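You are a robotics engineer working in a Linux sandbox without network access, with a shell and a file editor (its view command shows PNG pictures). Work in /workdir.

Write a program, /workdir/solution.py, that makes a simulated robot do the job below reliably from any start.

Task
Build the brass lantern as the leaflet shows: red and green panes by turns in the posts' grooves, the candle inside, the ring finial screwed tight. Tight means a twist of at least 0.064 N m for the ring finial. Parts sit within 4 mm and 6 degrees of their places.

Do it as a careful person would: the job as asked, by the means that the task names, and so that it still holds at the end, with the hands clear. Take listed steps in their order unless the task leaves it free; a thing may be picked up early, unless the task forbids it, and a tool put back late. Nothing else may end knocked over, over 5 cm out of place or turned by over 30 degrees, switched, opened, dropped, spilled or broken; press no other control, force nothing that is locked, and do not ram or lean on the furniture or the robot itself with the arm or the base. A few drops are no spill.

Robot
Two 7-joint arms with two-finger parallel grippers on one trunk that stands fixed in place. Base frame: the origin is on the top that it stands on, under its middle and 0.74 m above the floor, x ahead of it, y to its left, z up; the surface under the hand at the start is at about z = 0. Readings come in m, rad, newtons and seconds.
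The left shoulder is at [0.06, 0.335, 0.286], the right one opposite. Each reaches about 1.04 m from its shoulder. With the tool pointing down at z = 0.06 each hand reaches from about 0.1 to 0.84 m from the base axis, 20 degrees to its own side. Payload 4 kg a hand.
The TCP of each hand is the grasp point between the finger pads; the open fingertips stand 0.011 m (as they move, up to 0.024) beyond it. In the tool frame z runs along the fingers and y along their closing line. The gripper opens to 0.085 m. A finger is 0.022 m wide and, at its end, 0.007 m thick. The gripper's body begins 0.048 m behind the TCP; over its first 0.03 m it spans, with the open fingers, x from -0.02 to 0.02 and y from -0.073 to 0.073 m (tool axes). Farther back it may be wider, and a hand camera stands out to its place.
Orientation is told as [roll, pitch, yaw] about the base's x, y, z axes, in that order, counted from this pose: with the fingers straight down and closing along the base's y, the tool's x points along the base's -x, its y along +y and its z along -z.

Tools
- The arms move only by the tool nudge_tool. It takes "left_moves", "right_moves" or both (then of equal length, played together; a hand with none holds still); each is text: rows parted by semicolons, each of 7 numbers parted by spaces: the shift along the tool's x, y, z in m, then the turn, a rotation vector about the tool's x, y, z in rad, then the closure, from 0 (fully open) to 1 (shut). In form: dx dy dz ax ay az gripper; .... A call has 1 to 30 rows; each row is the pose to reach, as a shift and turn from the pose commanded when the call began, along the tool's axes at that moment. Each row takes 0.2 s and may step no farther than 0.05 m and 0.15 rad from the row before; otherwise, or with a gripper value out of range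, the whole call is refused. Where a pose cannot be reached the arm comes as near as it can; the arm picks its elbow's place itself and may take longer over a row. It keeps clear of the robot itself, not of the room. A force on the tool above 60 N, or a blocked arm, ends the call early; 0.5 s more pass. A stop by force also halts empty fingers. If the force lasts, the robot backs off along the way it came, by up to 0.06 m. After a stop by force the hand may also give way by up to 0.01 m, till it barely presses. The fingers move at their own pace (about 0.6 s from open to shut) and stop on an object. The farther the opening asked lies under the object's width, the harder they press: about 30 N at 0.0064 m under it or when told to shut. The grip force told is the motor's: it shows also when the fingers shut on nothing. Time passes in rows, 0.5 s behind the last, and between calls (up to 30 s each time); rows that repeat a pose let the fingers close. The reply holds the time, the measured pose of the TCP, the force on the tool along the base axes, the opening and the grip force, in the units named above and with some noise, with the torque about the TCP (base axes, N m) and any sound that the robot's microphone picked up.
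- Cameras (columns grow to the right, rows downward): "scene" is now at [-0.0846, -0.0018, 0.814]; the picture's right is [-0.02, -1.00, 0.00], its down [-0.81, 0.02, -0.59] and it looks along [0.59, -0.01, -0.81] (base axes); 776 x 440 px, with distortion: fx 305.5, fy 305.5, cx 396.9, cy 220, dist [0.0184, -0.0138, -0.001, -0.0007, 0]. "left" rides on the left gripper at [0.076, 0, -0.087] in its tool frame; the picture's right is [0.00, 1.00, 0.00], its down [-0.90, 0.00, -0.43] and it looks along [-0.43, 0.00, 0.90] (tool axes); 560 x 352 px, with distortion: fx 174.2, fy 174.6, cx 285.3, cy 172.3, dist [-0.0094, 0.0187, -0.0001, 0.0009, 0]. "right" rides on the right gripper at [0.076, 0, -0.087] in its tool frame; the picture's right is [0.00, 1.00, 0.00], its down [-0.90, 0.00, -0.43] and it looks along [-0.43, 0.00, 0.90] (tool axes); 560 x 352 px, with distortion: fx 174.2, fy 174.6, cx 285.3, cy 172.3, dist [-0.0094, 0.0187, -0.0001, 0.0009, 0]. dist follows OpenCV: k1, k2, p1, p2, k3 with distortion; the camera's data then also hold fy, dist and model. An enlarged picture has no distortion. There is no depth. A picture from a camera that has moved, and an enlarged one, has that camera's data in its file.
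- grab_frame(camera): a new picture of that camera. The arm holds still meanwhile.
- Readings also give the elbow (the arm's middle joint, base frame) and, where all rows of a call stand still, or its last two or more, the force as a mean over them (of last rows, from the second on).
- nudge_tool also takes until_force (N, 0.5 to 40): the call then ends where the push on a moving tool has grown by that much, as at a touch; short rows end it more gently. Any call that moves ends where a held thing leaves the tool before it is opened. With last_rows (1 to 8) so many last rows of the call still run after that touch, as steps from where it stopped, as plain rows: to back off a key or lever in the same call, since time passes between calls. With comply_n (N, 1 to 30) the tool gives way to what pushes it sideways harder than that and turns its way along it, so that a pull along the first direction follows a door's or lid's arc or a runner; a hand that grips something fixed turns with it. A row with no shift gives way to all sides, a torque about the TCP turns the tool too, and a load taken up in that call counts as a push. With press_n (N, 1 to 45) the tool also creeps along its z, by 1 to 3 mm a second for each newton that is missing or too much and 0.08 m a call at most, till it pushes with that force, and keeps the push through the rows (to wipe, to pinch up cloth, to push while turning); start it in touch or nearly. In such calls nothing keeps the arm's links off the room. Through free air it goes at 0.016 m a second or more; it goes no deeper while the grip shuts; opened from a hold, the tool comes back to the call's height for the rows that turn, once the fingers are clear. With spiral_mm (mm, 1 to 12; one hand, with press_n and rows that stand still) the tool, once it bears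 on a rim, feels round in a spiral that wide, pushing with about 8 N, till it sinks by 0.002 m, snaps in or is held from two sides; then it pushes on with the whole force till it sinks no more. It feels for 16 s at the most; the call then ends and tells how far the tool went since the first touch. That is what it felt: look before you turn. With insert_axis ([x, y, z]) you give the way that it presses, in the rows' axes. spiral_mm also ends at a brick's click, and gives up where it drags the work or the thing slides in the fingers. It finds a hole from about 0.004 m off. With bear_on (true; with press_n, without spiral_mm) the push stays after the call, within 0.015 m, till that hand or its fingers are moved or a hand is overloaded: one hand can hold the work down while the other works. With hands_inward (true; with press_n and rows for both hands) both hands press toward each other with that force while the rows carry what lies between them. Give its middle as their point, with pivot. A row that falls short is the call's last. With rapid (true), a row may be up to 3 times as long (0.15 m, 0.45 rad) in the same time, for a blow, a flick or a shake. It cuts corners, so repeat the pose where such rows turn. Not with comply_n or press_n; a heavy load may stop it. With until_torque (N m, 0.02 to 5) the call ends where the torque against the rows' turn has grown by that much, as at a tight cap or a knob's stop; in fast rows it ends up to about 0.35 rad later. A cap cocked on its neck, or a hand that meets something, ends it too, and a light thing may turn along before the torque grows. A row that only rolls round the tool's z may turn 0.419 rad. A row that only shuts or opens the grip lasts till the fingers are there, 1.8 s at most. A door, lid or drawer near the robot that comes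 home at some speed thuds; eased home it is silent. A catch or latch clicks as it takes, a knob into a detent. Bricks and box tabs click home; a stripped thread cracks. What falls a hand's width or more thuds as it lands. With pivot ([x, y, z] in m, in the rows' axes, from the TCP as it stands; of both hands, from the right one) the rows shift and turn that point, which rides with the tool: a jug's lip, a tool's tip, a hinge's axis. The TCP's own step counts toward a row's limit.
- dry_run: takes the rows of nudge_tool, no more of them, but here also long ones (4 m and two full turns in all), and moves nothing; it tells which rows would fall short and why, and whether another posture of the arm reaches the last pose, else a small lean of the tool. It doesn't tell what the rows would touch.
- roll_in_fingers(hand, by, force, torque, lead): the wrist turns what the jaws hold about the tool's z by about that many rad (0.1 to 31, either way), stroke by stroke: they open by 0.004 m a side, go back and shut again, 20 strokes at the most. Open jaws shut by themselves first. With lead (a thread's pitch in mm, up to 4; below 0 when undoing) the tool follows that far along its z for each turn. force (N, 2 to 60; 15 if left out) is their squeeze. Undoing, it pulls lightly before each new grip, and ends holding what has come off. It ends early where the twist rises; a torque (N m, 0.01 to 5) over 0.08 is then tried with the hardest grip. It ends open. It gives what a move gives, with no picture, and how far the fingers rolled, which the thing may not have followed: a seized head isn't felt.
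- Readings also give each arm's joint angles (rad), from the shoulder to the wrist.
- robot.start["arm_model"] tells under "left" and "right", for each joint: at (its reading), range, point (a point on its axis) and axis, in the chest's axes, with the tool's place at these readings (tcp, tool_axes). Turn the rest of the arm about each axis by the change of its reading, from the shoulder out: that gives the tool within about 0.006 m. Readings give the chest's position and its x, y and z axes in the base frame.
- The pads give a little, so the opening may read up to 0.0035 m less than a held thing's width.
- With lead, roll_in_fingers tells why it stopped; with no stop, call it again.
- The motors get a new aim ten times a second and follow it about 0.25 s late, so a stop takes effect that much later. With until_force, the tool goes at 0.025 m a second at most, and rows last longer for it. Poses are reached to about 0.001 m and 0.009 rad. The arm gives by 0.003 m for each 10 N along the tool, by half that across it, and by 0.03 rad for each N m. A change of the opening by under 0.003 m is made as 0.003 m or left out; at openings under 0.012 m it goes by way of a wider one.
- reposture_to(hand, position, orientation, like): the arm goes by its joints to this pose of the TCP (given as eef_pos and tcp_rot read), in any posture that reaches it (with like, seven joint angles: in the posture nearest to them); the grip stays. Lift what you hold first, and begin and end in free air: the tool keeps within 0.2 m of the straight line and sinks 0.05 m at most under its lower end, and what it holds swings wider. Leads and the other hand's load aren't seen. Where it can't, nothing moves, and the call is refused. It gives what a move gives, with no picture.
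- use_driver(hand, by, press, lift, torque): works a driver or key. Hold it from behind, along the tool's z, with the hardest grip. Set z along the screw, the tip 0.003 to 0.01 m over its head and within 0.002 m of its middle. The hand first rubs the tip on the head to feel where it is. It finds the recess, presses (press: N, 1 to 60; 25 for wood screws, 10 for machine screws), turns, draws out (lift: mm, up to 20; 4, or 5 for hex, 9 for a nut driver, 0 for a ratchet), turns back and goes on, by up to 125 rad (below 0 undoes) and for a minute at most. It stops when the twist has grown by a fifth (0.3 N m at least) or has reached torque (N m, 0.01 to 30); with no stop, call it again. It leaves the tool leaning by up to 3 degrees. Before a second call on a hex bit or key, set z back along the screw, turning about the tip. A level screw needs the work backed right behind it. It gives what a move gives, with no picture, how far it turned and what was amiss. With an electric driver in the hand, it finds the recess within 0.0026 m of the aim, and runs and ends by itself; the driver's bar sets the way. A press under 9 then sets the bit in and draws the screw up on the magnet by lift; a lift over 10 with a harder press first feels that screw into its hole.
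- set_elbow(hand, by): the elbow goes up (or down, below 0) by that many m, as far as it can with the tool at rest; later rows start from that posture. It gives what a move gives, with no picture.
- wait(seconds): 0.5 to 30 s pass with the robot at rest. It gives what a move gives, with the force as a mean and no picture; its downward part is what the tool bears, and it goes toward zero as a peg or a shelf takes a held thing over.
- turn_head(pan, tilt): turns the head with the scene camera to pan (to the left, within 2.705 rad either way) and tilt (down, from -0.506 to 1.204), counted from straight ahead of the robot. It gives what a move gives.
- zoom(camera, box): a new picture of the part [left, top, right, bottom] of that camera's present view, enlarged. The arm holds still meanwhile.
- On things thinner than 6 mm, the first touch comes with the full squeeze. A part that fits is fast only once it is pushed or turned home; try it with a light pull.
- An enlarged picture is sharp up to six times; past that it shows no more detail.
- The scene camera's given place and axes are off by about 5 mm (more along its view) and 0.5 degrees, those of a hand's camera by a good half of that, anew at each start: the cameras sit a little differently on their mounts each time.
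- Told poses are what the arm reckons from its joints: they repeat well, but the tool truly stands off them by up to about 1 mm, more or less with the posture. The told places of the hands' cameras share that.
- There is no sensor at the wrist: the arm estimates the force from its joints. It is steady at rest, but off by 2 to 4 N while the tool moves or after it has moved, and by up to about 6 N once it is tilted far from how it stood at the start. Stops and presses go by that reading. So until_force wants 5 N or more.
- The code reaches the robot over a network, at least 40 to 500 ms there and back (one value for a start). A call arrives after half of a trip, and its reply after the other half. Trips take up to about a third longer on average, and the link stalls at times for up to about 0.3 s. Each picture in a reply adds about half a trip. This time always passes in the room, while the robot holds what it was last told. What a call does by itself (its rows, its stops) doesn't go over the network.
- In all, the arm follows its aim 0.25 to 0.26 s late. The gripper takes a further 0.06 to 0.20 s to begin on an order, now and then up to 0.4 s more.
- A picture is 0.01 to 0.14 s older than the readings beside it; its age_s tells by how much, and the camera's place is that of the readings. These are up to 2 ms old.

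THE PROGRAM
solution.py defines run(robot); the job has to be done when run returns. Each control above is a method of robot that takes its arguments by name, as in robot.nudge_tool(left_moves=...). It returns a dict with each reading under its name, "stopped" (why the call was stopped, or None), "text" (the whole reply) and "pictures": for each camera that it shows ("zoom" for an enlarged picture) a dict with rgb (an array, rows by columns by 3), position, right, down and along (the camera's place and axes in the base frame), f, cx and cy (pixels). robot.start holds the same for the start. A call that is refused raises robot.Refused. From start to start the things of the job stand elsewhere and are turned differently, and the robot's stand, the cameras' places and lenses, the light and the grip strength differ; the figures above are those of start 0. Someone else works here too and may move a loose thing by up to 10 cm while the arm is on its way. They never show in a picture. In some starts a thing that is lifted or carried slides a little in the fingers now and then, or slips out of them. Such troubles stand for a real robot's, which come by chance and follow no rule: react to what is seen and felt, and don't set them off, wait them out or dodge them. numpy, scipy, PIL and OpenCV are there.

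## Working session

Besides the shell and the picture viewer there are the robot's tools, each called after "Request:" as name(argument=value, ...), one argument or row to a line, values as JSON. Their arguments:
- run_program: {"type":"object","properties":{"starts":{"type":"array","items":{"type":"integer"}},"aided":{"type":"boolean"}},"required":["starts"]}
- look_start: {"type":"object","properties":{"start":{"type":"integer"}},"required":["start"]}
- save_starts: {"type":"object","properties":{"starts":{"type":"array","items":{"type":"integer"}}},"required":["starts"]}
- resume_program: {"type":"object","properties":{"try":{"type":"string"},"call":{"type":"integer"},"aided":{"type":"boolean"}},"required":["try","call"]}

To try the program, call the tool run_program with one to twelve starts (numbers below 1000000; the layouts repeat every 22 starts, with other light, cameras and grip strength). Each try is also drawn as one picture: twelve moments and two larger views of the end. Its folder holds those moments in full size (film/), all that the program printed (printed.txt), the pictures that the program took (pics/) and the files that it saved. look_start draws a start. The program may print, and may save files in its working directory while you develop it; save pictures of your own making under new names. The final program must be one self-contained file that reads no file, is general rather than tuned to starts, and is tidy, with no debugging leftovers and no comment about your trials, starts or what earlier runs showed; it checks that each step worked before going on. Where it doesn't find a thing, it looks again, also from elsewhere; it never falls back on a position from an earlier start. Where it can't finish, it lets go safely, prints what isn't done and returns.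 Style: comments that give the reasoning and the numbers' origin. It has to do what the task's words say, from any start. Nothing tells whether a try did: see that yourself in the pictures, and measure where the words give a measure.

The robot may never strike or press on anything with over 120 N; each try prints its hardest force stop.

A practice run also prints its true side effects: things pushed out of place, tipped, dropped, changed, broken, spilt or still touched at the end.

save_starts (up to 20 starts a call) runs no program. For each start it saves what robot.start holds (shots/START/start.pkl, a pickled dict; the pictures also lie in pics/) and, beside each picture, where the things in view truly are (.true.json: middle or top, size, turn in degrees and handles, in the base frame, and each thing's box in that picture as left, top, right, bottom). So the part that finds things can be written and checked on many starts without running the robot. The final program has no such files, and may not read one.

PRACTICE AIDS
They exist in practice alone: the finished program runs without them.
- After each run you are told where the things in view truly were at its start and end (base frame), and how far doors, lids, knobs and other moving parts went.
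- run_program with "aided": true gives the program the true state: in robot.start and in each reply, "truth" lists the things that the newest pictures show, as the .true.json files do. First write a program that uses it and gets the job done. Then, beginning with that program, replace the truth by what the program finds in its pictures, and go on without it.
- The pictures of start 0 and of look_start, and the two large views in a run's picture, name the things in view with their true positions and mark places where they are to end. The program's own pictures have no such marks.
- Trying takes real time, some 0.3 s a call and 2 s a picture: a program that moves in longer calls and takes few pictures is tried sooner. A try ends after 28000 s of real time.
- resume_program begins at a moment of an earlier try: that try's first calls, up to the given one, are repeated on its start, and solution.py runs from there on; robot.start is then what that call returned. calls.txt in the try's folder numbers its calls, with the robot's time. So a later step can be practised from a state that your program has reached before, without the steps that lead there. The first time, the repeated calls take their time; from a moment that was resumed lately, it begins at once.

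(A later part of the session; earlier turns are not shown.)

```bash
cd /workdir; sed -n 860,1279p dev/src/e_job.py
```

```text
            return self.rescue(hand, piece, T)
        views = []
        if not part.racked:
            for _ in range(2):  # it may show only in the closer picture that it lies
                if lies(T):
                    T = self.raise_up(hand, part, T)
                T, view = self.recognise(hand, part, T, self.grasp_yaw(hand, piece, T))
                if not lies(T):
                    break
            else:
                raise Trouble(f"the {part.name} lies on its side")
            views = [view]
        T = self.measure(hand, part, T, self.grasp_yaw(hand, piece, T), views)
        # Seen from aside, a post's turn may be misjudged by 10 degrees, and the grip would twist its tray by that.
        if part is POST_PART and abs(wrap(self.grasp_yaw(hand, piece, T) - split(hand.T)[1], PI)) > 0.1:
            T = self.measure(hand, part, T, self.grasp_yaw(hand, piece, T), [])
        self.home[part] = T
        self.holders = [T if part is POST_PART and apart(ROD, T, U) < 0.012 else U for U in self.holders]
        self.take(hand, part, T, self.choose_grasp(hand, piece, T))
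        # Gripped askew, a post reads 0.7 mm too wide; it would bind in its holder and take the tray along.
        if part is POST_PART and hand.width > part.width + 0.00035 and self.attempt < 3:
            hand.grip(part.opening)
            raise Trouble("the fingers have the post askew")

    # ---- putting in

    @staticmethod
    def see_held(load, view):
        """Measures the load's pose in the fingers, where it may have slid or swung about the pads."""
        shape, T, pads = load.part.shape, view.tool @ load.held, view.tool @ lift(0.014)
        fast = refine([view], shape, T, HELD_FAST, frame=pads)
        swung = turned(T, pads[:3, 3], grid((0.3 if load.makeshift else 0.151, 0), 0.025, (pads[:3, 1], UP)))
        if load.makeshift and load.part is POST_PART:  # it rolls as the fingers close
            swung = [U @ turn(roll) for U in swung[::2] for roll in np.linspace(-0.6, 0.6, 13)]
        slid = locate([view], shape, T, swung, grid((0.008, 0.012), 0.0015, pads[:3, [0, 2]].T),
                      HELD_ANYHOW if load.makeshift else HELD_SLID, pads)
        for score, U in (fast, slid): D = inv(pads) @ U @ inv(T) @ pads; note("held", round(score, 2), (D[:3, 3] * 1000).round(1), np.degrees(rotation_of(D)).round(1))
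        # With the camera in its plane, a pane's edges fall together, and any one true edge fits them all.
        edge_on = load.part in PANE_PARTS and abs((inv(slid[1]) @ view.T)[1, 3]) < 0.008
        score, T = slid if slid[0] > fast[0] + BY_CHANCE and not edge_on else fast
        mark([view], shape, T)
        if score > GOOD:
            load.held = inv(view.tool) @ T

    def see(self, hand, view, piece=None, twist=0.03):
        """Measures a built piece, or else the base, anew; gives the fit's score, or None if it is hidden."""
        shape, T = (piece.shape, self.base[hand] @ piece.T) if piece else (BASE, self.base[hand])
        others, view.blockers = view.blockers, []
        in_full = len(view.edges(shape, inv(view.T) @ T)[0])
        view.blockers = others + self.lantern(hand, piece)[piece is None:]
        score = None
        if len(view.edges(shape, inv(view.T) @ T)[0]) > np.clip(0.4 * in_full, 40, 150):
            poses = turned(T, T[:3, 3], grid((twist * bool(shape.period), 0), 0.029, (UP, UP)))
            score, U = locate([view], shape, T, poses, grid(0.0046, 0.0015), IN_SEAT if piece else ON_TABLE)
            mark([view], shape, U)
            note("see", shape.name, round(score, 2), "top", ((apply(U, shape.top) - apply(T, shape.top)) * 1000).round(1), np.degrees(rotation_of(inv(T) @ U)).round(1))
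            if score > GOOD and piece:
                piece.T = inv(self.base[hand]) @ U
            elif score > GOOD:
                self.move_base(hand, U)
        view.blockers = others
        return score

    def seat_for(self, hand, piece):
        """The seat in the hand's reckoning, moved by as much as the tops of the pieces that form it."""
        shifts = [apply(bearer.T, bearer.shape.top) - apply(bearer.seat, bearer.shape.top) for bearer in piece.bearers]
        return self.base[hand] @ pose(np.mean(shifts or [np.zeros(3)], 0) * (1, 1, 0)) @ piece.seat

    def hover(self, hand, piece):
        """Brings the load close over its seat and looks at both; gives the view."""
        load, aim = hand.load, self.over_seat(hand, piece, hand.load.held)
        hand.hop(aim, 0.1)
        marks = [apply(self.base[hand] @ bearer.T, bearer.shape.corners) for bearer in piece.bearers]
        marks = marks or [apply(self.base[hand], BASE.corners)]
        view = hand.look(np.vstack(marks + [apply(hand.T @ load.held, piece.shape.corners)]), 0.008)
        if piece.part not in PANE_PARTS or load.makeshift:
            self.see_held(load, view)
        view.blockers.append((piece.shape, view.tool @ load.held))
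        if not load.makeshift:  # else the hand leans, and from so low the camera misjudges distances by 3 mm
            for bearer in piece.bearers:
                self.see(hand, view, bearer)
        if not piece.bearers and (self.see(hand, view) or 0) < GOOD:
            raise Mishap("the base is not where it was")
        view.blockers.pop()
        return view

    @staticmethod
    def feed_pane(hand, view, seat, attempt):
        """Gets a pane's foot into the two grooves; tells whether it is in.

        The grooves leave it only 0.8 mm either way along its width, but the posts lean aside at a
        touch. So it is tilted by 12 degrees, which makes one corner 10 mm lower than the other.
        That corner goes in 2 mm short of its post and then nudges the post away, which makes
        room for the other corner.
        """
        load = hand.load
        mouth, tilt = seat @ lift(load.part.depth), np.radians(12)
        side = min((1, -1), key=lambda s: hand.strain(mouth @ pose(0.012 * UP, (0, tilt * s, 0)) @ inv(load.held)))

        def foot(along, height, angle=0.0, across=0.0):
            """The tool's pose for the pane's foot at that place, counted from between the posts' tops."""
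            return mouth @ pose((along * side, across, height), (0, angle * side, 0)) @ inv(load.held)

        # Seen edge on, a slide down in the fingers looks like one along them; a touch on a post tells which.
        if not hand.feel(foot(-0.012, HOVER - 0.002), foot(-0.012, -0.012), pace=0.002):
            return False
        sunk = (mouth - hand.T @ load.held)[2, 3]
        T, pads = lift(sunk) @ view.tool @ load.held, tool(*split(view.tool @ lift(0.014))[:2])
        slides = grid((0.012, 0), 0.001, pads[:3, [0, 2]].T)
        score, U = locate([view], load.part.shape, T, [T], slides, HELD_TOUCHED, pads)
        load.held = inv(view.tool) @ (U if score > GOOD else T)
        note("touched", round(sunk * 1000, 1), round(score, 2), (load.held[:3, 3] * 1000).round(1))
        mark([view], load.part.shape, U)
        # Across, a groove's mouth leaves 1.6 mm either way. The arm strays by about 0.8, and more when it leans.
        for across in np.array([0, 0.0008, -0.0008]) * (1 + (attempt + load.makeshift) % 3):
            hand.go(raised(hand.T, foot(0, 0.012)), foot(-0.002, 0.011, tilt, across), pace=0.015)
            way = ((-0.002, 0.008, tilt), (-0.002, -0.0005, tilt), (0.0035, -0.0005, tilt), (0.0035, -0.007, 0))
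            # The turns of this way make the force reading jump by over 7 N.
            if not hand.feel(*(foot(*step, across) for step in way), foot(0, -0.013), force=10):
                return True
            note("miss", across, ((inv(seat) @ hand.T @ load.held)[:3, 3] * 1000).round(1), np.degrees(tilt_of(hand.T @ load.held)).round(1))
        return False

    def slide_home(self, hand, piece, seat):
        """Slides a pane down its grooves; tells whether it got home, and if not, keeps hold of it.

        It may bind in the last 8 mm, and fingers on its edges stop on the posts; then they let go and
        push on its top. If it stays high, it is wedged beside the grooves and is taken by its faces.
        """
        part, load = piece.part, hand.load
        goal = seat @ inv(load.held)
        hand.feel(lift(-0.008) @ goal)
        short = hand.T[2, 3] - goal[2, 3]
        note("put", part.name, ((hand.T - goal)[:3, 3] * 1000).round(1))
        if not load.makeshift and not 0.003 < short < 0.008:
            return short <= 0.003
        hand.go(lift(0.004) @ hand.T)
        hand.grip(gape(hand.width))
        self.lost_at[part] = seat[:3, 3]
        home = tool(apply(seat, part.shape.top) + finger_reach(0) * UP, split(hand.T)[1])
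        hand.go(raised(hand.T, lift(0.075) @ home), lift(0.075) @ home)
        hand.grip(0)
        hand.feel(lift(-0.002) @ home)
        short = hand.T[2, 3] - home[2, 3]
        note("pushed home", round(short * 1000, 1))
        if short <= 0.003:
            return True
        T = lift(short) @ seat
        T = self.measure(hand, part, T, self.grasp_yaw(hand, piece, T), [])
        self.take(hand, part, T, self.choose_grasp(hand, piece, T))
        hand.load.source = self.home.get(part, load.source)
        return False

    @staticmethod
    def sink(hand, seat, attempt):
        """Lowers any other part into its seat by feel, and after a miss also feels round; tells whether it is in."""
        part, goal = hand.load.part, seat @ inv(hand.load.held)
        # Halfway in, a part falls the rest of the way; the finial goes only as far as its thread.
        home = part.depth - 0.003 if part is FINIAL_PART else min(part.depth / 2, 0.008)
        hand.go(lift(hand.T[2, 3] - goal[2, 3]) @ goal, lift(part.depth + 0.008) @ goal)
        hand.feel(lift(part.depth + 0.004) @ goal, lift(-0.008) @ goal)
        if hand.T[2, 3] - goal[2, 3] > home:  # it may only have grazed, and feeling round in the seat drags the base
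            note("put zero", part.name, ((hand.T - goal)[:3, 3] * 1000).round(1))
            hand.feel(lift(-0.008) @ goal)
        short = hand.T[2, 3] - goal[2, 3]
        # Well above the rim it has met something else, which feeling round would only shove about.
        if home < short < part.depth + (0.005 if attempt else -0.001):
            note("put first", part.name, ((hand.T - goal)[:3, 3] * 1000).round(1))
            hand.feel_round()
            hand.feel(lift(goal[2, 3] - 0.008 - hand.T[2, 3]) @ hand.T)
        note("put", part.name, ((hand.T - goal)[:3, 3] * 1000).round(1))
        return hand.T[2, 3] - goal[2, 3] < home

    def insert(self, hand, piece):
        """Puts the load into its seat; after a miss it looks again."""
        for attempt in range(5):
            view = self.hover(hand, piece)
            seat = alike(piece.shape, self.seat_for(hand, piece), view.tool @ hand.load.held)
            piece.T = inv(self.base[hand]) @ seat
            if piece.part not in PANE_PARTS:
                if self.sink(hand, seat, attempt):
                    return
            elif self.feed_pane(hand, view, seat, attempt) and self.slide_home(hand, piece, seat):
                return
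            note("not in", ((hand.T @ hand.load.held - seat)[:3, 3] * 1000).round(1))
        raise Mishap(f"the {piece.part.name} does not go into its seat")

    def is_seated(self, hand, piece):
        """Looks at a piece from close above, if need be from two more sides; tells whether it is there."""
        T = self.base[hand] @ piece.T
        yaw = split(hand.T)[1]
        for extra in (0, 1, -1):
            hand.hop(hand.drawn_in(tool(apply(T, piece.shape.top) + 0.055 * UP, yaw + extra)), 0.03)
            if (self.see(hand, hand.look(apply(T, piece.shape.corners)), piece) or 0) > piece.part.least:
                return True
        return False

    def place(self, piece):
        """Fetches a part, seats it, lets go and checks it."""
        dump(self, piece.part)
        self.pick(piece)
        hand, origin = self.busy, self.lost_at[piece.part]
        self.insert(hand, piece)
        self.lost_at[piece.part] = (self.base[hand] @ piece.seat)[:3, 3]
        if piece.part is FINIAL_PART:  # two of its six turns hold it fast
            piece.T = piece.T @ lift(4 * PITCH)
            hand.roll(2)
        hand.grip(piece.part.opening)
        piece.done = self.is_seated(hand, piece)
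        if not piece.done:
            raise Mishap(f"the {piece.part.name} is not in its seat")
        self.astray, self.rejected, self.lost_at[piece.part] = None, [], origin  # its fellows will be near that
        for hand in self.hands:
            hand.skyline = max(hand.skyline, apply(piece.seat, piece.shape.top)[2])

    # ---- screwing tight

    def straddle_finial(self, hand):
        """Brings the open fingers to both sides of the finial, on the base's axis."""
        aim = tool(apply(self.base[hand] @ self.pieces[-1].seat, 0.039 * UP), hand.easiest_yaw(self.base[hand]))
        if norm((aim - hand.T)[:2, 3]) > 0.01:
            hand.travel(hand.drawn_in(lift(0.05) @ aim), FINIAL_PART.opening)
        hand.opening = FINIAL_PART.opening
        hand.go(raised(aim, hand.T))
        if hand.feel(aim, pace=0.005):
            raise Mishap("the fingers met something on their way to the finial")

    def see_top(self, hand):
        """Measures crown, roof and finial, which the screwing twists by up to 10 degrees."""
        view = hand.look(apply(self.base[hand] @ self.pieces[-3].seat, np.vstack([CROWN.corners, 0.145 * UP])), 0.003)
        for piece in self.pieces[-3:]:
            if (self.see(hand, view, piece, 0.2) or 0) < GOOD:
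                raise Mishap(f"the {piece.part.name} is not in its seat")
        note("top", " | ".join(show(piece.T) for piece in self.pieces[-3:]))
        return [inv(piece.seat) @ alike(piece.shape, piece.T, piece.seat) for piece in self.pieces[-3:]]

    def tighten(self):
        """Runs the finial down its thread, then proves the twist in a slow turn with the hardest grip."""
        hand, finial = self.busy, self.pieces[-1]
        for _ in range(6):
            self.straddle_finial(hand)
            if not hand.roll(2):
                continue
            self.straddle_finial(hand)
            self.shut(hand, FINIAL_PART, self.base[hand] @ finial.seat, FINIAL_PART.width)
            hand.load, finial.T = None, finial.seat
            # The posts give way by 8 degrees before they bear a twist.
            bears = hand.send([turn(angle) for angle in np.arange(1, 31) * 0.01], until_torque=TWIST)["stopped"]
            note("bears", bears)
            down = self.see_top(hand)[-1][2, 3] < 0.003
            hand.grip(FINIAL_PART.opening)
            if bears and down:
                self.tight = True
                return
            if bears:  # it has jammed on the way, so it is backed off
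                hand.roll(-1)
        raise Mishap("the finial does not get tight")

    def straighten(self):
        """Turns and shifts the twisted top back by the finial, which takes far less than would undo it."""
        hand = self.busy
        for attempt in range(5):
            top = self.see_top(hand)[:2]
            # The share of the 6 degrees and 4 mm allowed; the pictures tell it to about a quarter.
            off = max(max(abs(yaw_of(D)) / np.radians(6), norm(D[:2, 3]) / 0.004) for D in top)
            self.straight = off < 1
            if off < 0.45 + 0.07 * attempt or attempt == 4:
                return
            self.straddle_finial(hand)
            hand.grip(0)
            crown, roof, _ = self.see_top(hand)
            # The roof has 2 degrees of play in the crown, and has to drag the crown along.
            angle = np.clip(yaw_of(roof) + np.clip(yaw_of(crown), -0.035, 0.035), -0.22, 0.05)
            hand.go(pose(-self.base[hand][:3, :3] @ roof[:3, 3] * (1, 1, 0)) @ hand.T @ turn(angle), pace=0.001)
            self.see_top(hand)
            hand.grip(FINIAL_PART.opening)

    # ---- the whole job

    def let_go(self):
        """Puts back whatever the hands hold, and draws them back from what they were at."""
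        for hand in sorted(self.hands, key=lambda hand: bool(hand.load)):
            if hand.load:
                hand.send([np.eye(4)])  # it may have lost its load while the other hand moved
                self.use(hand)
                part, source = hand.load.part, hand.load.source
                self.lost_at[part] = apply(self.set_down(hand, source, 0.012 + 0.023 * part.racked), part.shape.middle)
            elif hand is self.busy or abs(hand.T[1, 3]) < 0.35:
                if hand.opening < hand.width - 0.002:
                    hand.grip(min(hand.width + 0.015, OPEN))
                hand.withdraw()
                if hand is not self.busy:
                    self.park(hand)

    def inspect(self):
        """After a mishap: is the base where it was, is all still in its seat, has the part fallen into its own?"""
        hand = self.busy
        pieces = [piece for piece in self.pieces if piece.done or piece is self.astray
                  and norm((self.lost_at[piece.part] - (self.base[hand] @ piece.seat)[:3, 3])[:2]) < 0.04]
        if hand.skyline > 0.14:
            pieces = [piece for piece in pieces if piece.seat[2, 3] > 0.1]  # the crown hides and holds the rest
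        hand.travel(hand.drawn_in(tool(self.base[hand][:3, 3] + (-0.06, 0, hand.skyline + 0.1), PI)), OPEN)
        view = hand.look(apply(self.base[hand], np.vstack([BASE.corners, BASE.corners + hand.skyline * UP])))
        if (self.see(hand, view) or 0) < GOOD and hand.skyline < 0.14:
            with suppress(Trouble):  # the walls may merely hide it
                self.follow_base()
        sure = [piece for piece in pieces if piece.done and (self.see(hand, view, piece) or 0) > 0.55]
        for piece in pieces:
            if piece not in sure:
                piece.done = self.is_seated(hand, piece)

    def recover(self, trouble):
        """Lets go, looks over the work if it may have suffered, and sorts out a rack that may be in disorder."""
        if isinstance(trouble, OutOfReach):
            trouble.hand.unwind()
        if isinstance(trouble, self.robot.Refused):  # the call may have been broken off midway
            for hand in self.hands:
                hand.read(self.robot.wait(seconds=0.5))
        self.let_go()
        if self.shaken and len(self.base) == 2:
            self.inspect()
        piece, self.astray, self.shaken = self.astray, None, False
        if piece and piece.part.racked and not piece.done:
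            self.look_for(piece.part)

    def persist(self, step, *arguments, tries=12):
        """Runs a step until it works; each try begins by recovering from the last trouble."""
        for self.attempt in range(tries):
            try:
                if self.trouble:
                    self.recover(self.trouble)
                self.trouble = None
                return step(*arguments)
            except (Trouble, self.robot.Refused) as trouble:
                print(f"Trouble: {trouble}.")
                note("TROUBLE", trouble)
                self.trouble = trouble
                self.shaken |= isinstance(trouble, (Mishap, self.robot.Refused))
                if isinstance(trouble, Slip):
                    self.lost_at[trouble.part] = trouble.place
        raise Trouble("the same step keeps failing")

    def take_stock(self, hand, x, y, parts):
        """Calibrates a hand's camera on the base, and finds the parts on that hand's side."""
        self.use(hand)
        self.calibrate(hand, self.find_base())
        self.find_parts(x, y, parts)

    def secure_finial(self):
        """The finial lies on its side and could roll off the table, so it is stood up before all else."""
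        if not self.loose[FINIAL_PART]:
            self.look_for(FINIAL_PART)
        _, T = self.loose[FINIAL_PART].pop()
        self.loose[FINIAL_PART] = [(1, self.raise_up(self.use(self.right), FINIAL_PART, T))]

    def undone(self):
        return [piece for piece in self.pieces if not piece.done]

    def place_next(self):
        """The panes' order is free: the colour of one that leans comes first, and the other if that keeps failing."""
        undone = self.undone()
        if undone and undone[0].part in PANE_PARTS:
            undone = sorted((piece for piece in undone if piece.part in PANE_PARTS),
                            key=lambda piece: not any(askew(T) and not lies(T) for _, T in self.loose[piece.part]))
            if self.attempt > 6:
                undone.sort(key=lambda piece, first=undone[0].part: piece.part is first)
        for piece in undone[:1]:
            self.place(piece)

    def finish(self):
        if not self.undone() and not self.tight:
            self.tighten()
        if not self.undone():
            self.straighten()

    def leave(self):
        self.let_go()
        self.park(self.busy)

    def build(self):
        for hand in self.hands:
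            self.persist(hand.unwind)
        self.persist(self.take_stock, self.left, 0.5, 0.26, [CROWN_PART, *PANE_PARTS])
        self.persist(self.take_stock, self.right, 0.55, -0.33,
                     [POST_PART, ROOF_PART, CANDLE_PART, CUP_PART, FINIAL_PART])
        self.holders = [T for _, T in self.loose[POST_PART]]
        self.slots = [T for part in PANE_PARTS for _, T in self.loose[part]]
        # The far sockets come first, while the left hand still has posts within its reach.
        base = self.base[self.right]
        self.pieces[2:8] = sorted(self.pieces[2:8], key=lambda post: -norm(self.right.stretch(base @ post.seat)))
        with suppress(Trouble):  # there will be more room for it at the end
            self.persist(self.secure_finial, tries=4)
        self.assemble()

    def assemble(self):
        # Looking over the work after a mishap may show that an earlier piece has to be done again.
        for _ in range(2 * len(self.pieces)):
            self.persist(self.place_next if self.undone() else self.finish)
            if self.tight and not self.undone():
                return

    def report(self):
        missing = Counter(piece.part.name for piece in self.undone())
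        if missing:
            return "Not done. Not in place: " + ", ".join(f"{count} x {name}" for name, count in missing.items()) + "."
        if not self.tight:
            return "Not done: the finial is not tight."
        if not self.straight:
            return "Not done: crown and roof are not straight on the posts."
        return "The lantern is built, and its finial is tight."


def run(robot):
    job = Job(robot)
    with suppress(Trouble):
        job.build()
    job.trouble = None  # there is nothing to look for any more
    with suppress(Trouble):
        job.persist(job.leave)
    print(job.report())
```

```bash
cd /workdir; cat dev/src/d_hand.py; cat dev/src/a_head.py; cat dev/t_33.py; cat dev/t_41.py; cat dev/lg.sh
```

```text
# ------------------------------------------------------------------------------------- hands

DOWN = np.diag([-1.0, 1.0, -1.0, 1.0])  # the tool's axes at roll, pitch and yaw 0
OPEN = 0.085
PITCH = 0.001  # of the finial's thread


def tool(place, yaw, lean=(0, 0, 0)):
    """The tool pointing down, turned by `yaw`, then leant over by a level rotation vector."""
    return pose(place, lean) @ turn(yaw) @ DOWN


def split(T):
    lean = swing(UP, -T[:3, 2])
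    return T[:3, 3], yaw_of(pose(rotation=-lean) @ T @ DOWN), lean


class Load:
    """What a hand holds: the part, its pose in the tool's frame, and where it can be put back."""

    def __init__(self, part, held, width, source):
        self.part, self.held, self.width, self.source = part, held, width, source
        self.makeshift = False  # whether it was taken as it had fallen, not by one of its usual grasps


class Hand:
    """One arm with its gripper and its camera."""

    def __init__(self, robot, name):
        self.robot, self.name = robot, name
        self.side = 1 if name == "left" else -1
        self.shoulder = np.array([0.06, 0.335 * self.side, 0.286])
        self.fix = np.eye(4)     # from the camera's told pose to its true one
        self.mount = np.eye(4)   # the camera's told pose on the tool
        self.offset = np.eye(4)  # from the tool's readings to the frame in which the camera's place is told
        self.pairs = []          # (the tool's reading, the camera's told pose) at each picture
        self.opening = OPEN
        self.load = None
        self.skyline = 0.13      # the top of the tallest thing on its ways: at first the posts
        self.read(robot.start)
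        self.lens = View(robot.grab_frame(camera=name)["pictures"][name])
        self.relate(self.lens)

    def read(self, reply):
        rotation = Rotation.from_euler("xyz", reply[self.name + "_tcp_rot"]).as_rotvec()
        self.reading = pose(reply[self.name + "_eef_pos"], rotation) @ DOWN
        self.T = self.offset @ self.reading
        self.width = reply[self.name + "_grip_width"]
        self.joints = reply[self.name + "_joint angles"]
        return reply

    def relate(self, view):
        """Notes where the tool stands at a picture.

        The camera's told place differs from the tool's reading by its mount, which turns with the
        tool, and by a level offset of about 1.5 mm, which does not. Least squares over all pictures
        tell the two apart; a weak pull to zero keeps the offset there until the tool has turned.
        """
        self.pairs.append((self.reading, view.told))
        factors = [np.hstack([told[:3, :3], np.eye(3, 2)]) for _, told in self.pairs] + [0.1 * np.eye(2, 5, 3)]
        gaps = [(told - reading)[:3, 3] for reading, told in self.pairs] + [np.zeros(2)]
        x = np.linalg.lstsq(np.vstack(factors), np.concatenate(gaps), rcond=None)[0]
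        rotation = rotation_of(np.mean([inv(reading) @ told for reading, told in self.pairs], 0))
        self.mount, self.offset = pose(rotation=rotation) @ pose(x[:3]), pose((*x[3:], 0))
        view.tool = self.T = view.told @ inv(self.mount)

    def easiest_yaw(self, T):
        """The last joint is in the middle of its range where the camera faces nearly away from the shoulder."""
        return np.arctan2(*(T[:3, 3] - self.shoulder)[1::-1]) + 2.87 * self.side

    def winding(self, T):
        """How far the last joint is turned at that pose (it can go 3.05 rad either way), and the yaw unwrapped."""
        yaw, middle = split(T)[1], self.easiest_yaw(T)
        return wrap(yaw - middle), middle + wrap(yaw - middle)

    def rows(self, steps):
        """The steps as the robot takes them. Past half a turn, the rotation vectors go on growing."""
        rows, last = [], np.zeros(3)
        for D in steps:
            short = rotation_of(D)
            last = min((short, short - 2 * PI * unit(short)), key=lambda rotation: norm(rotation - last))
            rows.append((*D[:3, 3], *last, 1 - self.opening / OPEN))
        return {self.name + "_moves": ";".join(" ".join(f"{value:.5f}" for value in row) for row in rows)}

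    def send(self, steps, **options):
        reply = self.read(self.robot.nudge_tool(**self.rows(steps), **options))
        if self.load and self.width < self.load.width / 2:
            load, self.load = self.load, None
            raise Slip(load.part, apply(self.T @ load.held, load.part.shape.middle))
        if any("out of reach" in key for key in reply):
            raise OutOfReach(self)
        return reply

    def path(self, poses, pace, rest=0, turning=0.14):
        """Rows along straight lines through the poses, turning the way that the wrist can go."""
        rows, last = [], self.T
        for T in poses:
            a, b = (np.r_[split(P)[0], self.winding(P)[1], split(P)[2]] for P in (last, T))
            d = b - a
            n = int(max(norm(d[:3]) / pace, (abs(d[3]) + norm(d[4:])) / turning) + 0.999)
            rows += [tool(x[:3], x[3], x[4:]) for x in np.linspace(a, b, n + 1)[1:]] + [T] * rest
            last = T
        return rows

    def go(self, *poses, pace=0.045):
        rows, start = self.path(poses, pace) or [self.T], self.T
        for k in range(0, len(rows), 30):
            stopped = self.send([inv(start) @ T for T in rows[k:k + 30]])["stopped"]
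            if stopped:
                raise Mishap(f"the {self.name} hand was stopped: {stopped}")
            start = rows[k:k + 30][-1]

    def stretch(self, T):
        """From the shoulder to the wrist, which lies 0.31 m behind the TCP; the arm spans 0.735 m."""
        return apply(T, (0, 0, -0.31)) - self.shoulder

    def bend(self, T):
        """The angle between the tool and the forearm, with the elbow up; the wrist bends to 2.04 rad.

        The upper arm is 0.421 m long, the forearm 0.314 m.
        """
        arm = self.stretch(T)
        droop = np.arccos(np.clip((arm @ arm + 0.314 ** 2 - 0.421 ** 2) / (2 * 0.314 * norm(arm)), -1, 1))
        forearm = apply(pose(rotation=droop * unit(np.cross(UP, arm))), arm)
        return norm(swing(forearm, T[:3, 2]))

    def strain(self, T):
        """How awkward a pose is; it grows steeply near the end of the wrist's or the arm's range."""
        winding, length = abs(self.winding(T)[0]), norm(self.stretch(T))
        beyond = 5 * (winding - 2.55), 10 * (self.bend(T) - 1.8), 40 * (length - 0.71), 40 * (0.32 - length)
        return 0.05 * winding + abs(length - 0.53) + np.maximum(beyond, 0).sum()

    def drawn_in(self, T):
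        """The pose moved level toward the shoulder as far as need be to leave 2.5 cm of reach."""
        arm = self.stretch(T)
        excess = norm(arm[:2]) - np.sqrt(max(0.71 ** 2 - arm[2] ** 2, 0.1))
        return pose(-max(excess, 0) * unit(arm * (1, 1, 0))) @ T

    def climb(self, T, height):
        """The way up from a pose: clear of its place, then upright, then inward if the arm is too short."""
        place, yaw, lean = split(T)
        way = []
        if norm(lean) > 0.15:
            rise = np.clip(height - place[2], 0, 0.1) * UP
            way = [tool(place + 0.4 * rise, yaw, 0.8 * lean)]  # rising alone would bend the wrist further
            T = tool(place + rise, yaw)
            way.append(T)
        top = raised(T, lift(height))
        arm = self.stretch(T)
        room = np.sqrt(max(0.725 ** 2 - norm(arm[:2]) ** 2, 0)) - arm[2]
        return way + [lift(np.clip(room, 0, top[2, 3] - T[2, 3])) @ T, self.drawn_in(top)]

    def arch(self, start, end):
        """Up, across with the fingertips or their load 3 cm above everything, and down."""
        hang = apply(self.load.held, self.load.part.shape.corners)[:, 2].max() if self.load else 0
        height = max(self.skyline + max(hang, 0.04) + 0.03, end[2, 3])
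        return self.climb(start, height) + self.climb(end, height)[::-1] + [end]

    def travel(self, T, opening=None, wary=False):
        """Goes to the pose in an arch; if wary, the way down goes by feel, with 15 N since turns upset the reading."""
        self.opening = self.opening if opening is None else opening
        way = self.arch(self.T, T)
        top = len(way) - wary * len(self.climb(T, 0))
        self.go(*way[:top])
        if wary and self.feel(*way[top:], force=15, pace=0.012):
            raise Trouble(f"the {self.name} hand met something on its way down")

    def hop(self, T, near):
        """Goes to the pose by the short way if that is no farther than `near` across, else in an arch."""
        if norm((T - self.T)[:2, 3]) > near:
            self.travel(T)
        else:
            self.go(raised(self.T, T), T)

    def withdraw(self):
        """Draws the open fingers back from what they were at, by 4 cm or as far as the arm can."""
        if self.T[2, 3] < self.skyline + 0.08:
            with suppress(OutOfReach):
                self.go(self.T @ lift(-0.04))

    def unwind(self):
        """Rises and goes by its joints to an easy posture, in which the camera looks back over the table."""
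        with suppress(OutOfReach):
            self.go(*self.climb(self.T, 0.36))
        if self.T[2, 3] > self.skyline + 0.1:  # such a move may sink by 5 cm
            with suppress(self.robot.Refused):  # the posture that it has will often do
                self.read(self.robot.reposture_to(hand=self.name, position=[0.5, 0.38 * self.side, 0.36],
                                                  orientation=[0, 0, PI], like=[0, 0.4, 0, 1.3, 0, 1.4, 0]))

    def reaches(self, *poses):
        """Whether the arm could travel to the poses one after the other."""
        way = [T for a, b in zip((self.T,) + poses, poses) for T in self.arch(a, b)]
        reply = self.robot.dry_run(**self.rows([inv(self.T) @ T for T in self.path(way, 1, turning=1.2)]))
        return "every row is in reach" in reply["text"]

    def feel(self, *poses, force=7, pace=0.003):
        """Moves slowly through the poses; tells whether it touched something on the way.

        The force reading is off by up to 4 N in motion, hence the 7 N. The arm lags, so it rests
        for a row at each pose.
        """
        length = sum(norm((b - a)[:3, 3]) for a, b in zip((self.T,) + poses, poses))
        rows = self.path(poses, max(pace, length / (30 - 3 * len(poses))), rest=1)
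        return bool(self.send([inv(self.T) @ T for T in rows], until_force=force)["stopped"])

    def feel_round(self):
        """Presses lightly on a rim and circles until the load sinks in."""
        self.send([np.eye(4)] * 3, press_n=8, spiral_mm=3, insert_axis=(-self.T[2, :3]).tolist())

    def roll(self, turns):
        """Screws what is between the fingers, and ends open and unwound; tells whether the twist rose."""
        self.load = None
        reply = self.read(self.robot.roll_in_fingers(hand=self.name, by=2 * PI * turns, force=15, torque=0.1,
                                                     lead=np.sign(turns) * PITCH / MM))
        self.opening = max(self.width, 0.042)
        self.send([turn(angle) for angle in np.linspace(0, self.joints[6], 10)])
        return bool(reply["stopped"])

    def grip(self, opening):
        self.opening, self.load = opening, None
        self.send([np.eye(4)])

    def look(self, points, margin=0.01):
        """An enlarged picture that takes in the points; its .tool is where the tool then stands."""
        lens = self.lens
        seen = apply(inv(self.T @ self.mount @ self.fix), np.atleast_2d(points))
        pixels, border = lens.pixels(seen), lens.f * margin / max(seen[:, 2].min(), 0.05)
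        low, high = pixels.min(0) - border, pixels.max(0) + border
        half = lens.size * np.clip(((high - low) / lens.size).max(), 1 / 6, 0.98) / 2
        middle = np.clip((low + high) / 2, half, lens.size - half)
        box = [round(value) for value in (*(middle - half), *(middle + half))]
        view = View(self.robot.zoom(camera=self.name, box=box)["pictures"]["zoom"], self.fix)
        self.relate(view)
        view.blockers = [(draw_fingers(round(self.width / MM)), view.tool)]
        return view

"""Builds the brass lantern: cup, candle, six posts, six panes, crown, roof, ring finial.

Every part is found by matching an edge model of it in the hand cameras' pictures, and is fetched
by the hand that reaches both it and its seat best. Before a part goes in, one picture shows both
the part in the fingers and its seat, so that slips in the grip and the arm's own errors drop out.
It then goes in by feel, and another picture checks that it sits. After any trouble the hands let
go, the work is looked over, the part is looked for anew and the step is done again.

Lengths are in m, except in the parts' drawings, which are in mm. A pose is a 4 x 4 matrix.
"""
from collections import Counter
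from contextlib import suppress
from functools import cache
from itertools import product

import cv2
import numpy as np
from numpy.linalg import inv, norm
from scipy.optimize import least_squares
from scipy.spatial import ConvexHull
from scipy.spatial.distance import cdist
from scipy.spatial.transform import Rotation

MM = 1e-3
PI = np.pi
SIXTH = PI / 3
UP = np.array([0.0, 0.0, 1.0])


class Trouble(Exception):
    """A step did not work; the message says how."""


class OutOfReach(Trouble):
    """The arm stopped short of its aim."""

    def __init__(self, hand):
        super().__init__(f"the {hand.name} hand cannot reach its aim")
        self.hand = hand


class Mishap(Trouble):
    """Something fell, stuck or was bumped, so what is already built may have suffered."""


class Slip(Mishap):
    """A part fell out of the fingers over that place."""

    def __init__(self, part, place):
        super().__init__(f"the {part.name} slipped out of the fingers")
        self.part, self.place = part, place


# ---------------------------------------------------------------------------------- geometry

def pose(place=(0, 0, 0), rotation=(0, 0, 0)):
    T = np.eye(4)
    T[:3, :3] = cv2.Rodrigues(np.array(rotation, float))[0]
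    T[:3, 3] = place
    return T


def turn(angle):
    return pose(rotation=(0, 0, angle))


def lift(height):
    return pose((0, 0, height))


def raised(T, other):
    """The pose lifted to the other's height, if it is lower than that."""
    return lift(max(other[2, 3] - T[2, 3], 0)) @ T


def apply(T, points):
    return np.asarray(points, float) @ T[:3, :3].T + T[:3, 3]


def unit(v):
    return v / np.maximum(norm(v, axis=-1, keepdims=True), 1e-12)


def wrap(angle, period=2 * PI):
    return (angle + period / 2) % period - period / 2


def rotation_of(T):
    return Rotation.from_matrix(T[:3, :3]).as_rotvec()


def yaw_of(T):
    return np.arctan2(T[1, 0], T[0, 0])


def tilt_of(T):
    return np.arccos(np.clip(T[2, 2], -1, 1))


def swing(a, b):
    """The shortest rotation vector that takes direction a to direction b."""
    axis = np.cross(a, b)
    return unit(axis) * np.arctan2(norm(axis), np.dot(a, b))


def grid(reach, step, axes=((1, 0, 0), (0, 1, 0))):
    """Shifts on a grid along two axes, up to `reach` (one figure or one for each) either way."""
    a, b = (np.arange(-int(r / step), int(r / step) + 1) * step for r in np.broadcast_to(reach, 2))
    return np.array(list(product(a, b))) @ np.array(axes, float)

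exec(open('/workdir/dev/t_31.py').read().split("ims=[]\nfor run")[0])
def from_state(run,k=0):
    S=pickle.load(open(f'/workdir/runs/{run}/states.pkl','rb')); s=S[sorted(S)[k]]; A=np.array
    j=job(A(s['base']['right']),()); j.holders=list(A(s['holders'])); j.loose={P[n]:[(0.7,T) for T in A(Ts)] for n,Ts in s['loose'].items()}
    j.close_in=lambda *a:None; j.take=lambda *a:None; j.set_down=lambda h,T,*a:T
    return j
exec(open('/workdir/dev/t_33.py').read())
v=load('041_start163',[4])
T0=pose((0.397,-0.261,0.009))@turn(np.radians(-160))
s,T=Job.settle(v,POST_PART,T0,0.012); print(s,show(T))
finds=search(v,POST,spun_on_axis([T0],0.1),grid(0.012,0.0015),0.0015,12)
for s,U in finds:
    r,V=refine(v,POST,U,IN_RACK); print(round(s,2),show(U),'->',round(r,2),show(V))
for y in (-9,-4,0,4):
    r,V=refine(v,POST,pose((0.4026,-0.259,0.0088))@turn(np.radians(y)),IN_RACK); print(y,'->',round(r,2),show(V))
#!/bin/bash
# lg.sh RUN [from-call to-call]
awk -v a=${2:-0} -v b=${3:-99999} '{c=substr($1,2)+0; if (c>=a && c<=b) print}' /workdir/runs/$1/log.txt | grep "${P:-TROUBLE\|miss\|not fed\|put first\|\] top\|bears\|fallen\|\] way\|pushed\|DROP\|RESCUED\|Trace\|Error\|end real\|DONE}" | cut -c1-${W:-170}
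```

```bash
cd /workdir; for r in runs/045_* runs/043_*; do echo -n "$r candle: "; grep "see candle" $r/log.txt | awk '{for(i=1;i<=NF;i++) if($i=="candle") printf "%s ", $(i+1)}'; echo -n " | cup: "; grep "see cup" $r/log.txt | awk '{for(i=1;i<=NF;i++) if($i=="cup") printf "%s ", $(i+1)}'; echo; done | cut -c1-220; ls runs/045_start1/ runs/045_start1/pics | head -20
```

```text
runs/045_start1 candle: 0.79 0.71 0.76 0.81  | cup: 0.63 0.71 0.62 0.6 0.61 0.64 
runs/045_start10 candle:  | cup: 
runs/045_start12 candle: 0.84 0.72 0.77 0.95 0.97 0.97  | cup: 0.66 0.63 0.66 0.67 0.6 0.7 0.67 
runs/045_start14 candle: 0.82 0.88 0.82 0.9 0.79 0.77 0.89  | cup: 0.72 0.65 0.64 0.66 0.61 0.59 0.65 0.6 
runs/045_start15 candle: 0.83 0.66 0.71 0.76 0.89  | cup: 0.65 0.64 0.66 0.65 0.6 0.57 
runs/045_start17 candle:  | cup: 
runs/045_start19 candle: 0.86 0.86 0.9 0.91  | cup: 0.68 0.62 0.65 0.58 0.53 0.58 
runs/045_start3 candle: 0.84 0.67 0.92 0.94  | cup: 0.67 0.77 0.59 0.65 0.6 0.56 
runs/045_start5 candle: 0.85 0.72 0.71 0.75 0.78  | cup: 0.69 0.85 0.66 0.65 0.64 0.65 0.66 
runs/045_start6 candle: 0.81 0.86  | cup: 0.7 0.56 0.7 
runs/045_start7 candle: 0.81 0.75 0.81 0.87 0.91 0.89 0.91 0.95 0.93 0.95  | cup: 0.69 0.62 0.58 0.56 0.55 0.55 0.56 0.6 0.6 0.56 0.56 
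runs/045_start9 candle:  | cup: 
runs/043_start166 candle: 0.83  | cup: 0.71 0.61 
runs/043_start167 candle: 0.82  | cup: 0.7 0.57 
runs/043_start168 candle: 0.84  | cup: 0.71 0.66 
runs/043_start169 candle: 0.83  | cup: 0.65 0.65 
runs/043_start170 candle: 0.81  | cup: 0.68 0.59 
runs/043_start171 candle: 0.83  | cup: 0.64 0.63 
runs/043_start172 candle: 0.79 0.8  | cup: 0.67 0.63 0.55 
runs/043_start173 candle: 0.83  | cup: 0.68 0.61 
runs/043_start176 candle: 0.79  | cup: 0.63 0.62 
runs/043_start177 candle: 0.82  | cup: 0.71 0.64 
runs/043_start178 candle: 0.84  | cup: 0.71 0.62 
runs/043_start179 candle: 0.81 0.63  | cup: 0.63 0.61 0.59 
runs/045_start1/:
calls.txt
film
film.png
log.txt
pics
printed.txt
shots.pkl
solution.py
states.pkl

runs/045_start1/pics:
000_left.json
000_left.png
000_right.json
000_right.png
000_scene.json
000_scene.png
001_left.json
001_left.png
```

```bash
cd /workdir; cat dev/t_31.py | head -40; cat dev/sh.py; cat dev/src/z_dev.py
```

```text
import sys; sys.argv=['','pane']; exec(open('/workdir/dev/t_multi.py').read().split("ims=[]; VERBOSE")[0])
VERBOSE=True
def load(run,calls):
    S={p['call']:p for p in pickle.load(open(f'/workdir/runs/{run}/shots.pkl','rb'))}
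    return views(dict(S=S,k=calls),'k')
def job(base,done):
    j=mock(dict(hand='left',base=base,others={},holders=[],word='pane'))
    for k,p in enumerate(j.pieces): p.done=k in done
    return j
ims=[]
for run,wide,close,xy,base,done in (('031_start4',(210,212,214),(225,227,229),(0.477,0.24),pose((0.502,0.061,0))@turn(np.radians(49)),(2,3,4,5,8)),
                         ('031_start4',(275,277,279),None,(0.56,0.24),pose((0.502,0.061,0))@turn(np.radians(49)),(2,3,4,5,8,9)),
                         ('031_start8',(214,216,218),(220,222,224),(0.47,0.245),pose((0.572,0.063,0))@turn(np.radians(57)),(2,3,4,5))):
    S=[p['call'] for p in pickle.load(open(f'/workdir/runs/{run}/shots.pkl','rb'))]
    j=job(base,done); vs=load(run,wide); j.look_round=lambda *a:vs; t=time.time(); print(run,wide)
    j.sort_out(*xy,PANE_PARTS); print('  t',round(time.time()-t)); ims+=[draw(v,0.75) for v in vs]
    for part in PANE_PARTS:
      f=list(j.loose[part])
      for k,(m,U) in enumerate(f):
        if askew(U) and not lies(U):
            j.loose[part]=[x for i,x in enumerate(f) if i!=k]; t=time.time()
            try:
                if close: vc=load(run,close); j.look_round=lambda *a:vc; U=j.study_fallen(j.busy,part,U); ims+=[draw(v,0.75) for v in vc]
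                j.plan_rescue(j.busy,next(p for p in j.pieces[10:] if p.part is part),U); print('  plan t',round(time.time()-t))
            except Trouble as e: print('  TROUBLE',e)
            j.loose[part]=f
sheet(ims,3)
# montage of a run's pictures by call number:  sh.py run cols scale calls...
import sys,pickle,cv2,numpy as np,glob
d=glob.glob(f'/workdir/runs/{sys.argv[1]}')[0]; S=pickle.load(open(d+'/shots.pkl','rb')); cols=int(sys.argv[2]); k=float(sys.argv[3])
want=[]; raw='raw' in sys.argv
for a in sys.argv[4:]:
    if a=='raw': continue
    a=a.split('-'); want+=range(int(a[0]),int(a[-1])+1)
ims=[]
for p in S:
    if want and p['call'] not in want: continue
    i=cv2.resize(p['rgb'][...,::-1],None,fx=k,fy=k,interpolation=cv2.INTER_AREA if k<1 else cv2.INTER_CUBIC)
    for j,(n,T,uv) in enumerate([] if raw else p['marks']):
        for q in (uv+.5)*k-.5: cv2.circle(i,tuple(np.round(q*16).astype(int)),6,[(255,60,0),(255,0,255),(255,255,0)][j%3],-1,cv2.LINE_AA,4)
    cv2.putText(i,str(p['call']),(3,14),0,0.5,(255,255,0),1); ims.append(i)
h=max(i.shape[0] for i in ims); w=max(i.shape[1] for i in ims)
ims=[cv2.copyMakeBorder(i,0,h-i.shape[0],0,w-i.shape[1],0) for i in ims]
while len(ims)%cols: ims.append(np.zeros_like(ims[0]))
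cv2.imwrite('/workdir/view/a.png',np.vstack([np.hstack(ims[i:i+cols]) for i in range(0,len(ims),cols)]))


# ---- dev hooks
import pickle, time, traceback
np.set_printoptions(precision=4, suppress=True, linewidth=200)
LOG = open("log.txt", "w"); SHOTS = []; CALLS = [0, 0.0]; JOB = []
def note(*a): print("[%d %.0f]" % tuple(CALLS), *a, file=LOG, flush=True)
def show(T): return "%s y%.1f t%.1f" % ((T[:3, 3] * 1000).round(1), np.degrees(yaw_of(T)), np.degrees(tilt_of(T)))
def mark(views, shape, T):
    for v in views: v.marks.append((shape.name, T, v.pixels(v.edges(shape, inv(v.T) @ T)[1])))
ALL = [BASE_PART, CUP_PART, CANDLE_PART, POST_PART, *PANE_PARTS, CROWN_PART, ROOF_PART, FINIAL_PART]; STATES = {}
def dump(j, what):
    L = lambda T: np.round(T, 6).tolist()
    STATES[CALLS[0]] = dict(busy=j.busy.name, base={h.name: L(T) for h, T in j.base.items()}, hands={h.name: (L(h.fix), h.opening, h.skyline) for h in j.hands},
        pieces=[(L(p.seat), L(p.T), p.done) for p in j.pieces], loose={p.name: L([T for _, T in Ts]) for p, Ts in j.loose.items()}, holders=L(j.holders), slots=L(j.slots),
        home={p.name: L(T) for p, T in j.home.items()}, lost={p.name: L(y) for p, y in j.lost_at.items()})
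    note("STATE", getattr(what, "name", what)); pickle.dump(STATES, open("states.pkl", "wb"))
def restore(robot, s):
    j = Job(robot); A = np.array; P = {p.name: p for p in ALL}; j.busy = getattr(j, s["busy"])
    j.base = {getattr(j, n): A(T) for n, T in s["base"].items()}; j.holders = list(A(s["holders"])); j.slots = list(A(s.get("slots", [])))
    for n, (fix, o, l) in s["hands"].items(): h = getattr(j, n); h.fix, h.opening, h.skyline = A(fix), o, l
    for h in j.hands:
        r, t = h.pairs[0]; c = (t - r)[:3, 3] - t[:3, :3] @ (0.0001, -0.0311, -0.1121); c[2] = 0
        h.pairs.append((turn(PI) @ r, pose(c) @ turn(PI) @ pose(-c) @ t)); h.relate(h.lens)
    old = list(j.pieces)
    for k, (seat, T, done) in enumerate(s["pieces"]):
        p = j.pieces[k] = min(old, key=lambda p: norm(p.seat - A(seat))); p.T, p.done = A(T), done
    j.loose = {P[n]: [(0.7, T) for T in A(Ts)] for n, Ts in s["loose"].items()}
    j.home = {P[n]: A(T) for n, T in s["home"].items()}; j.lost_at = {P[n]: A(y) if np.ndim(y) else A([0.5, y, 0]) for n, y in s["lost"].items()}
    return j
_look = Hand.look
def look(self, *a, **k):
    v = _look(self, *a, **k); v.marks = []
    SHOTS.append(dict(rgb=v.rgb, f=v.f, cx=v.centre[0], cy=v.centre[1], position=v.told[:3, 3], right=v.told[:3, 0], down=v.told[:3, 1],
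                      along=v.told[:3, 2], fix=self.fix, tool=v.tool, width=self.width, hand=self.name, marks=v.marks, call=CALLS[0]))
    return v
Hand.look = look
class Spy:
    def __init__(s, robot): s.robot = robot; s.start = robot.start; s.Refused = robot.Refused
    def __getattr__(s, name):
        def call(**k):
            r = getattr(s.robot, name)(**k); CALLS[0] += 1; CALLS[1] = r.get("clock", CALLS[1])
            h = "left" if "left_moves" in k or k.get("hand") == "left" else "right"
            odd = [x for x in r if x.split("_")[0] not in ("left", "right") and "joints allow" not in x and "stopped" not in x and x not in ("stopped", "text", "clock", "pictures", "truth", "chest position", "chest axes", "head pan, tilt")]
            if name not in ("zoom", "grab_frame", "dry_run"):
                note("   .", name[:5], h[0], np.array(r[h + "_eef_pos"]), "F", r[h + "_ft_force"], "M", r[h + "_ft_torque"], "w", r[h + "_grip_width"], "q7", r[h + "_joint angles"][6],
                     (r["stopped"] or "")[:90], {x: r[x] for x in odd} or "")
            if name in ("roll_in_fingers", "dry_run") or "spiral_mm" in k or "press_n" in k: note("   T", [l for l in r["text"].split("\n") if l.split("_")[0] not in ("left", "right") and not l.startswith(("chest", "head", "clock"))])
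            return r
        return call
_run = run
def run(robot):
    t = time.time()
    try: _run(Spy(robot))
    except Exception: note(traceback.format_exc()); print(traceback.format_exc()[-90:])
    pickle.dump(SHOTS, open("shots.pkl", "wb")); note("end real", round(time.time() - t), "cpu", round(time.process_time()))
```

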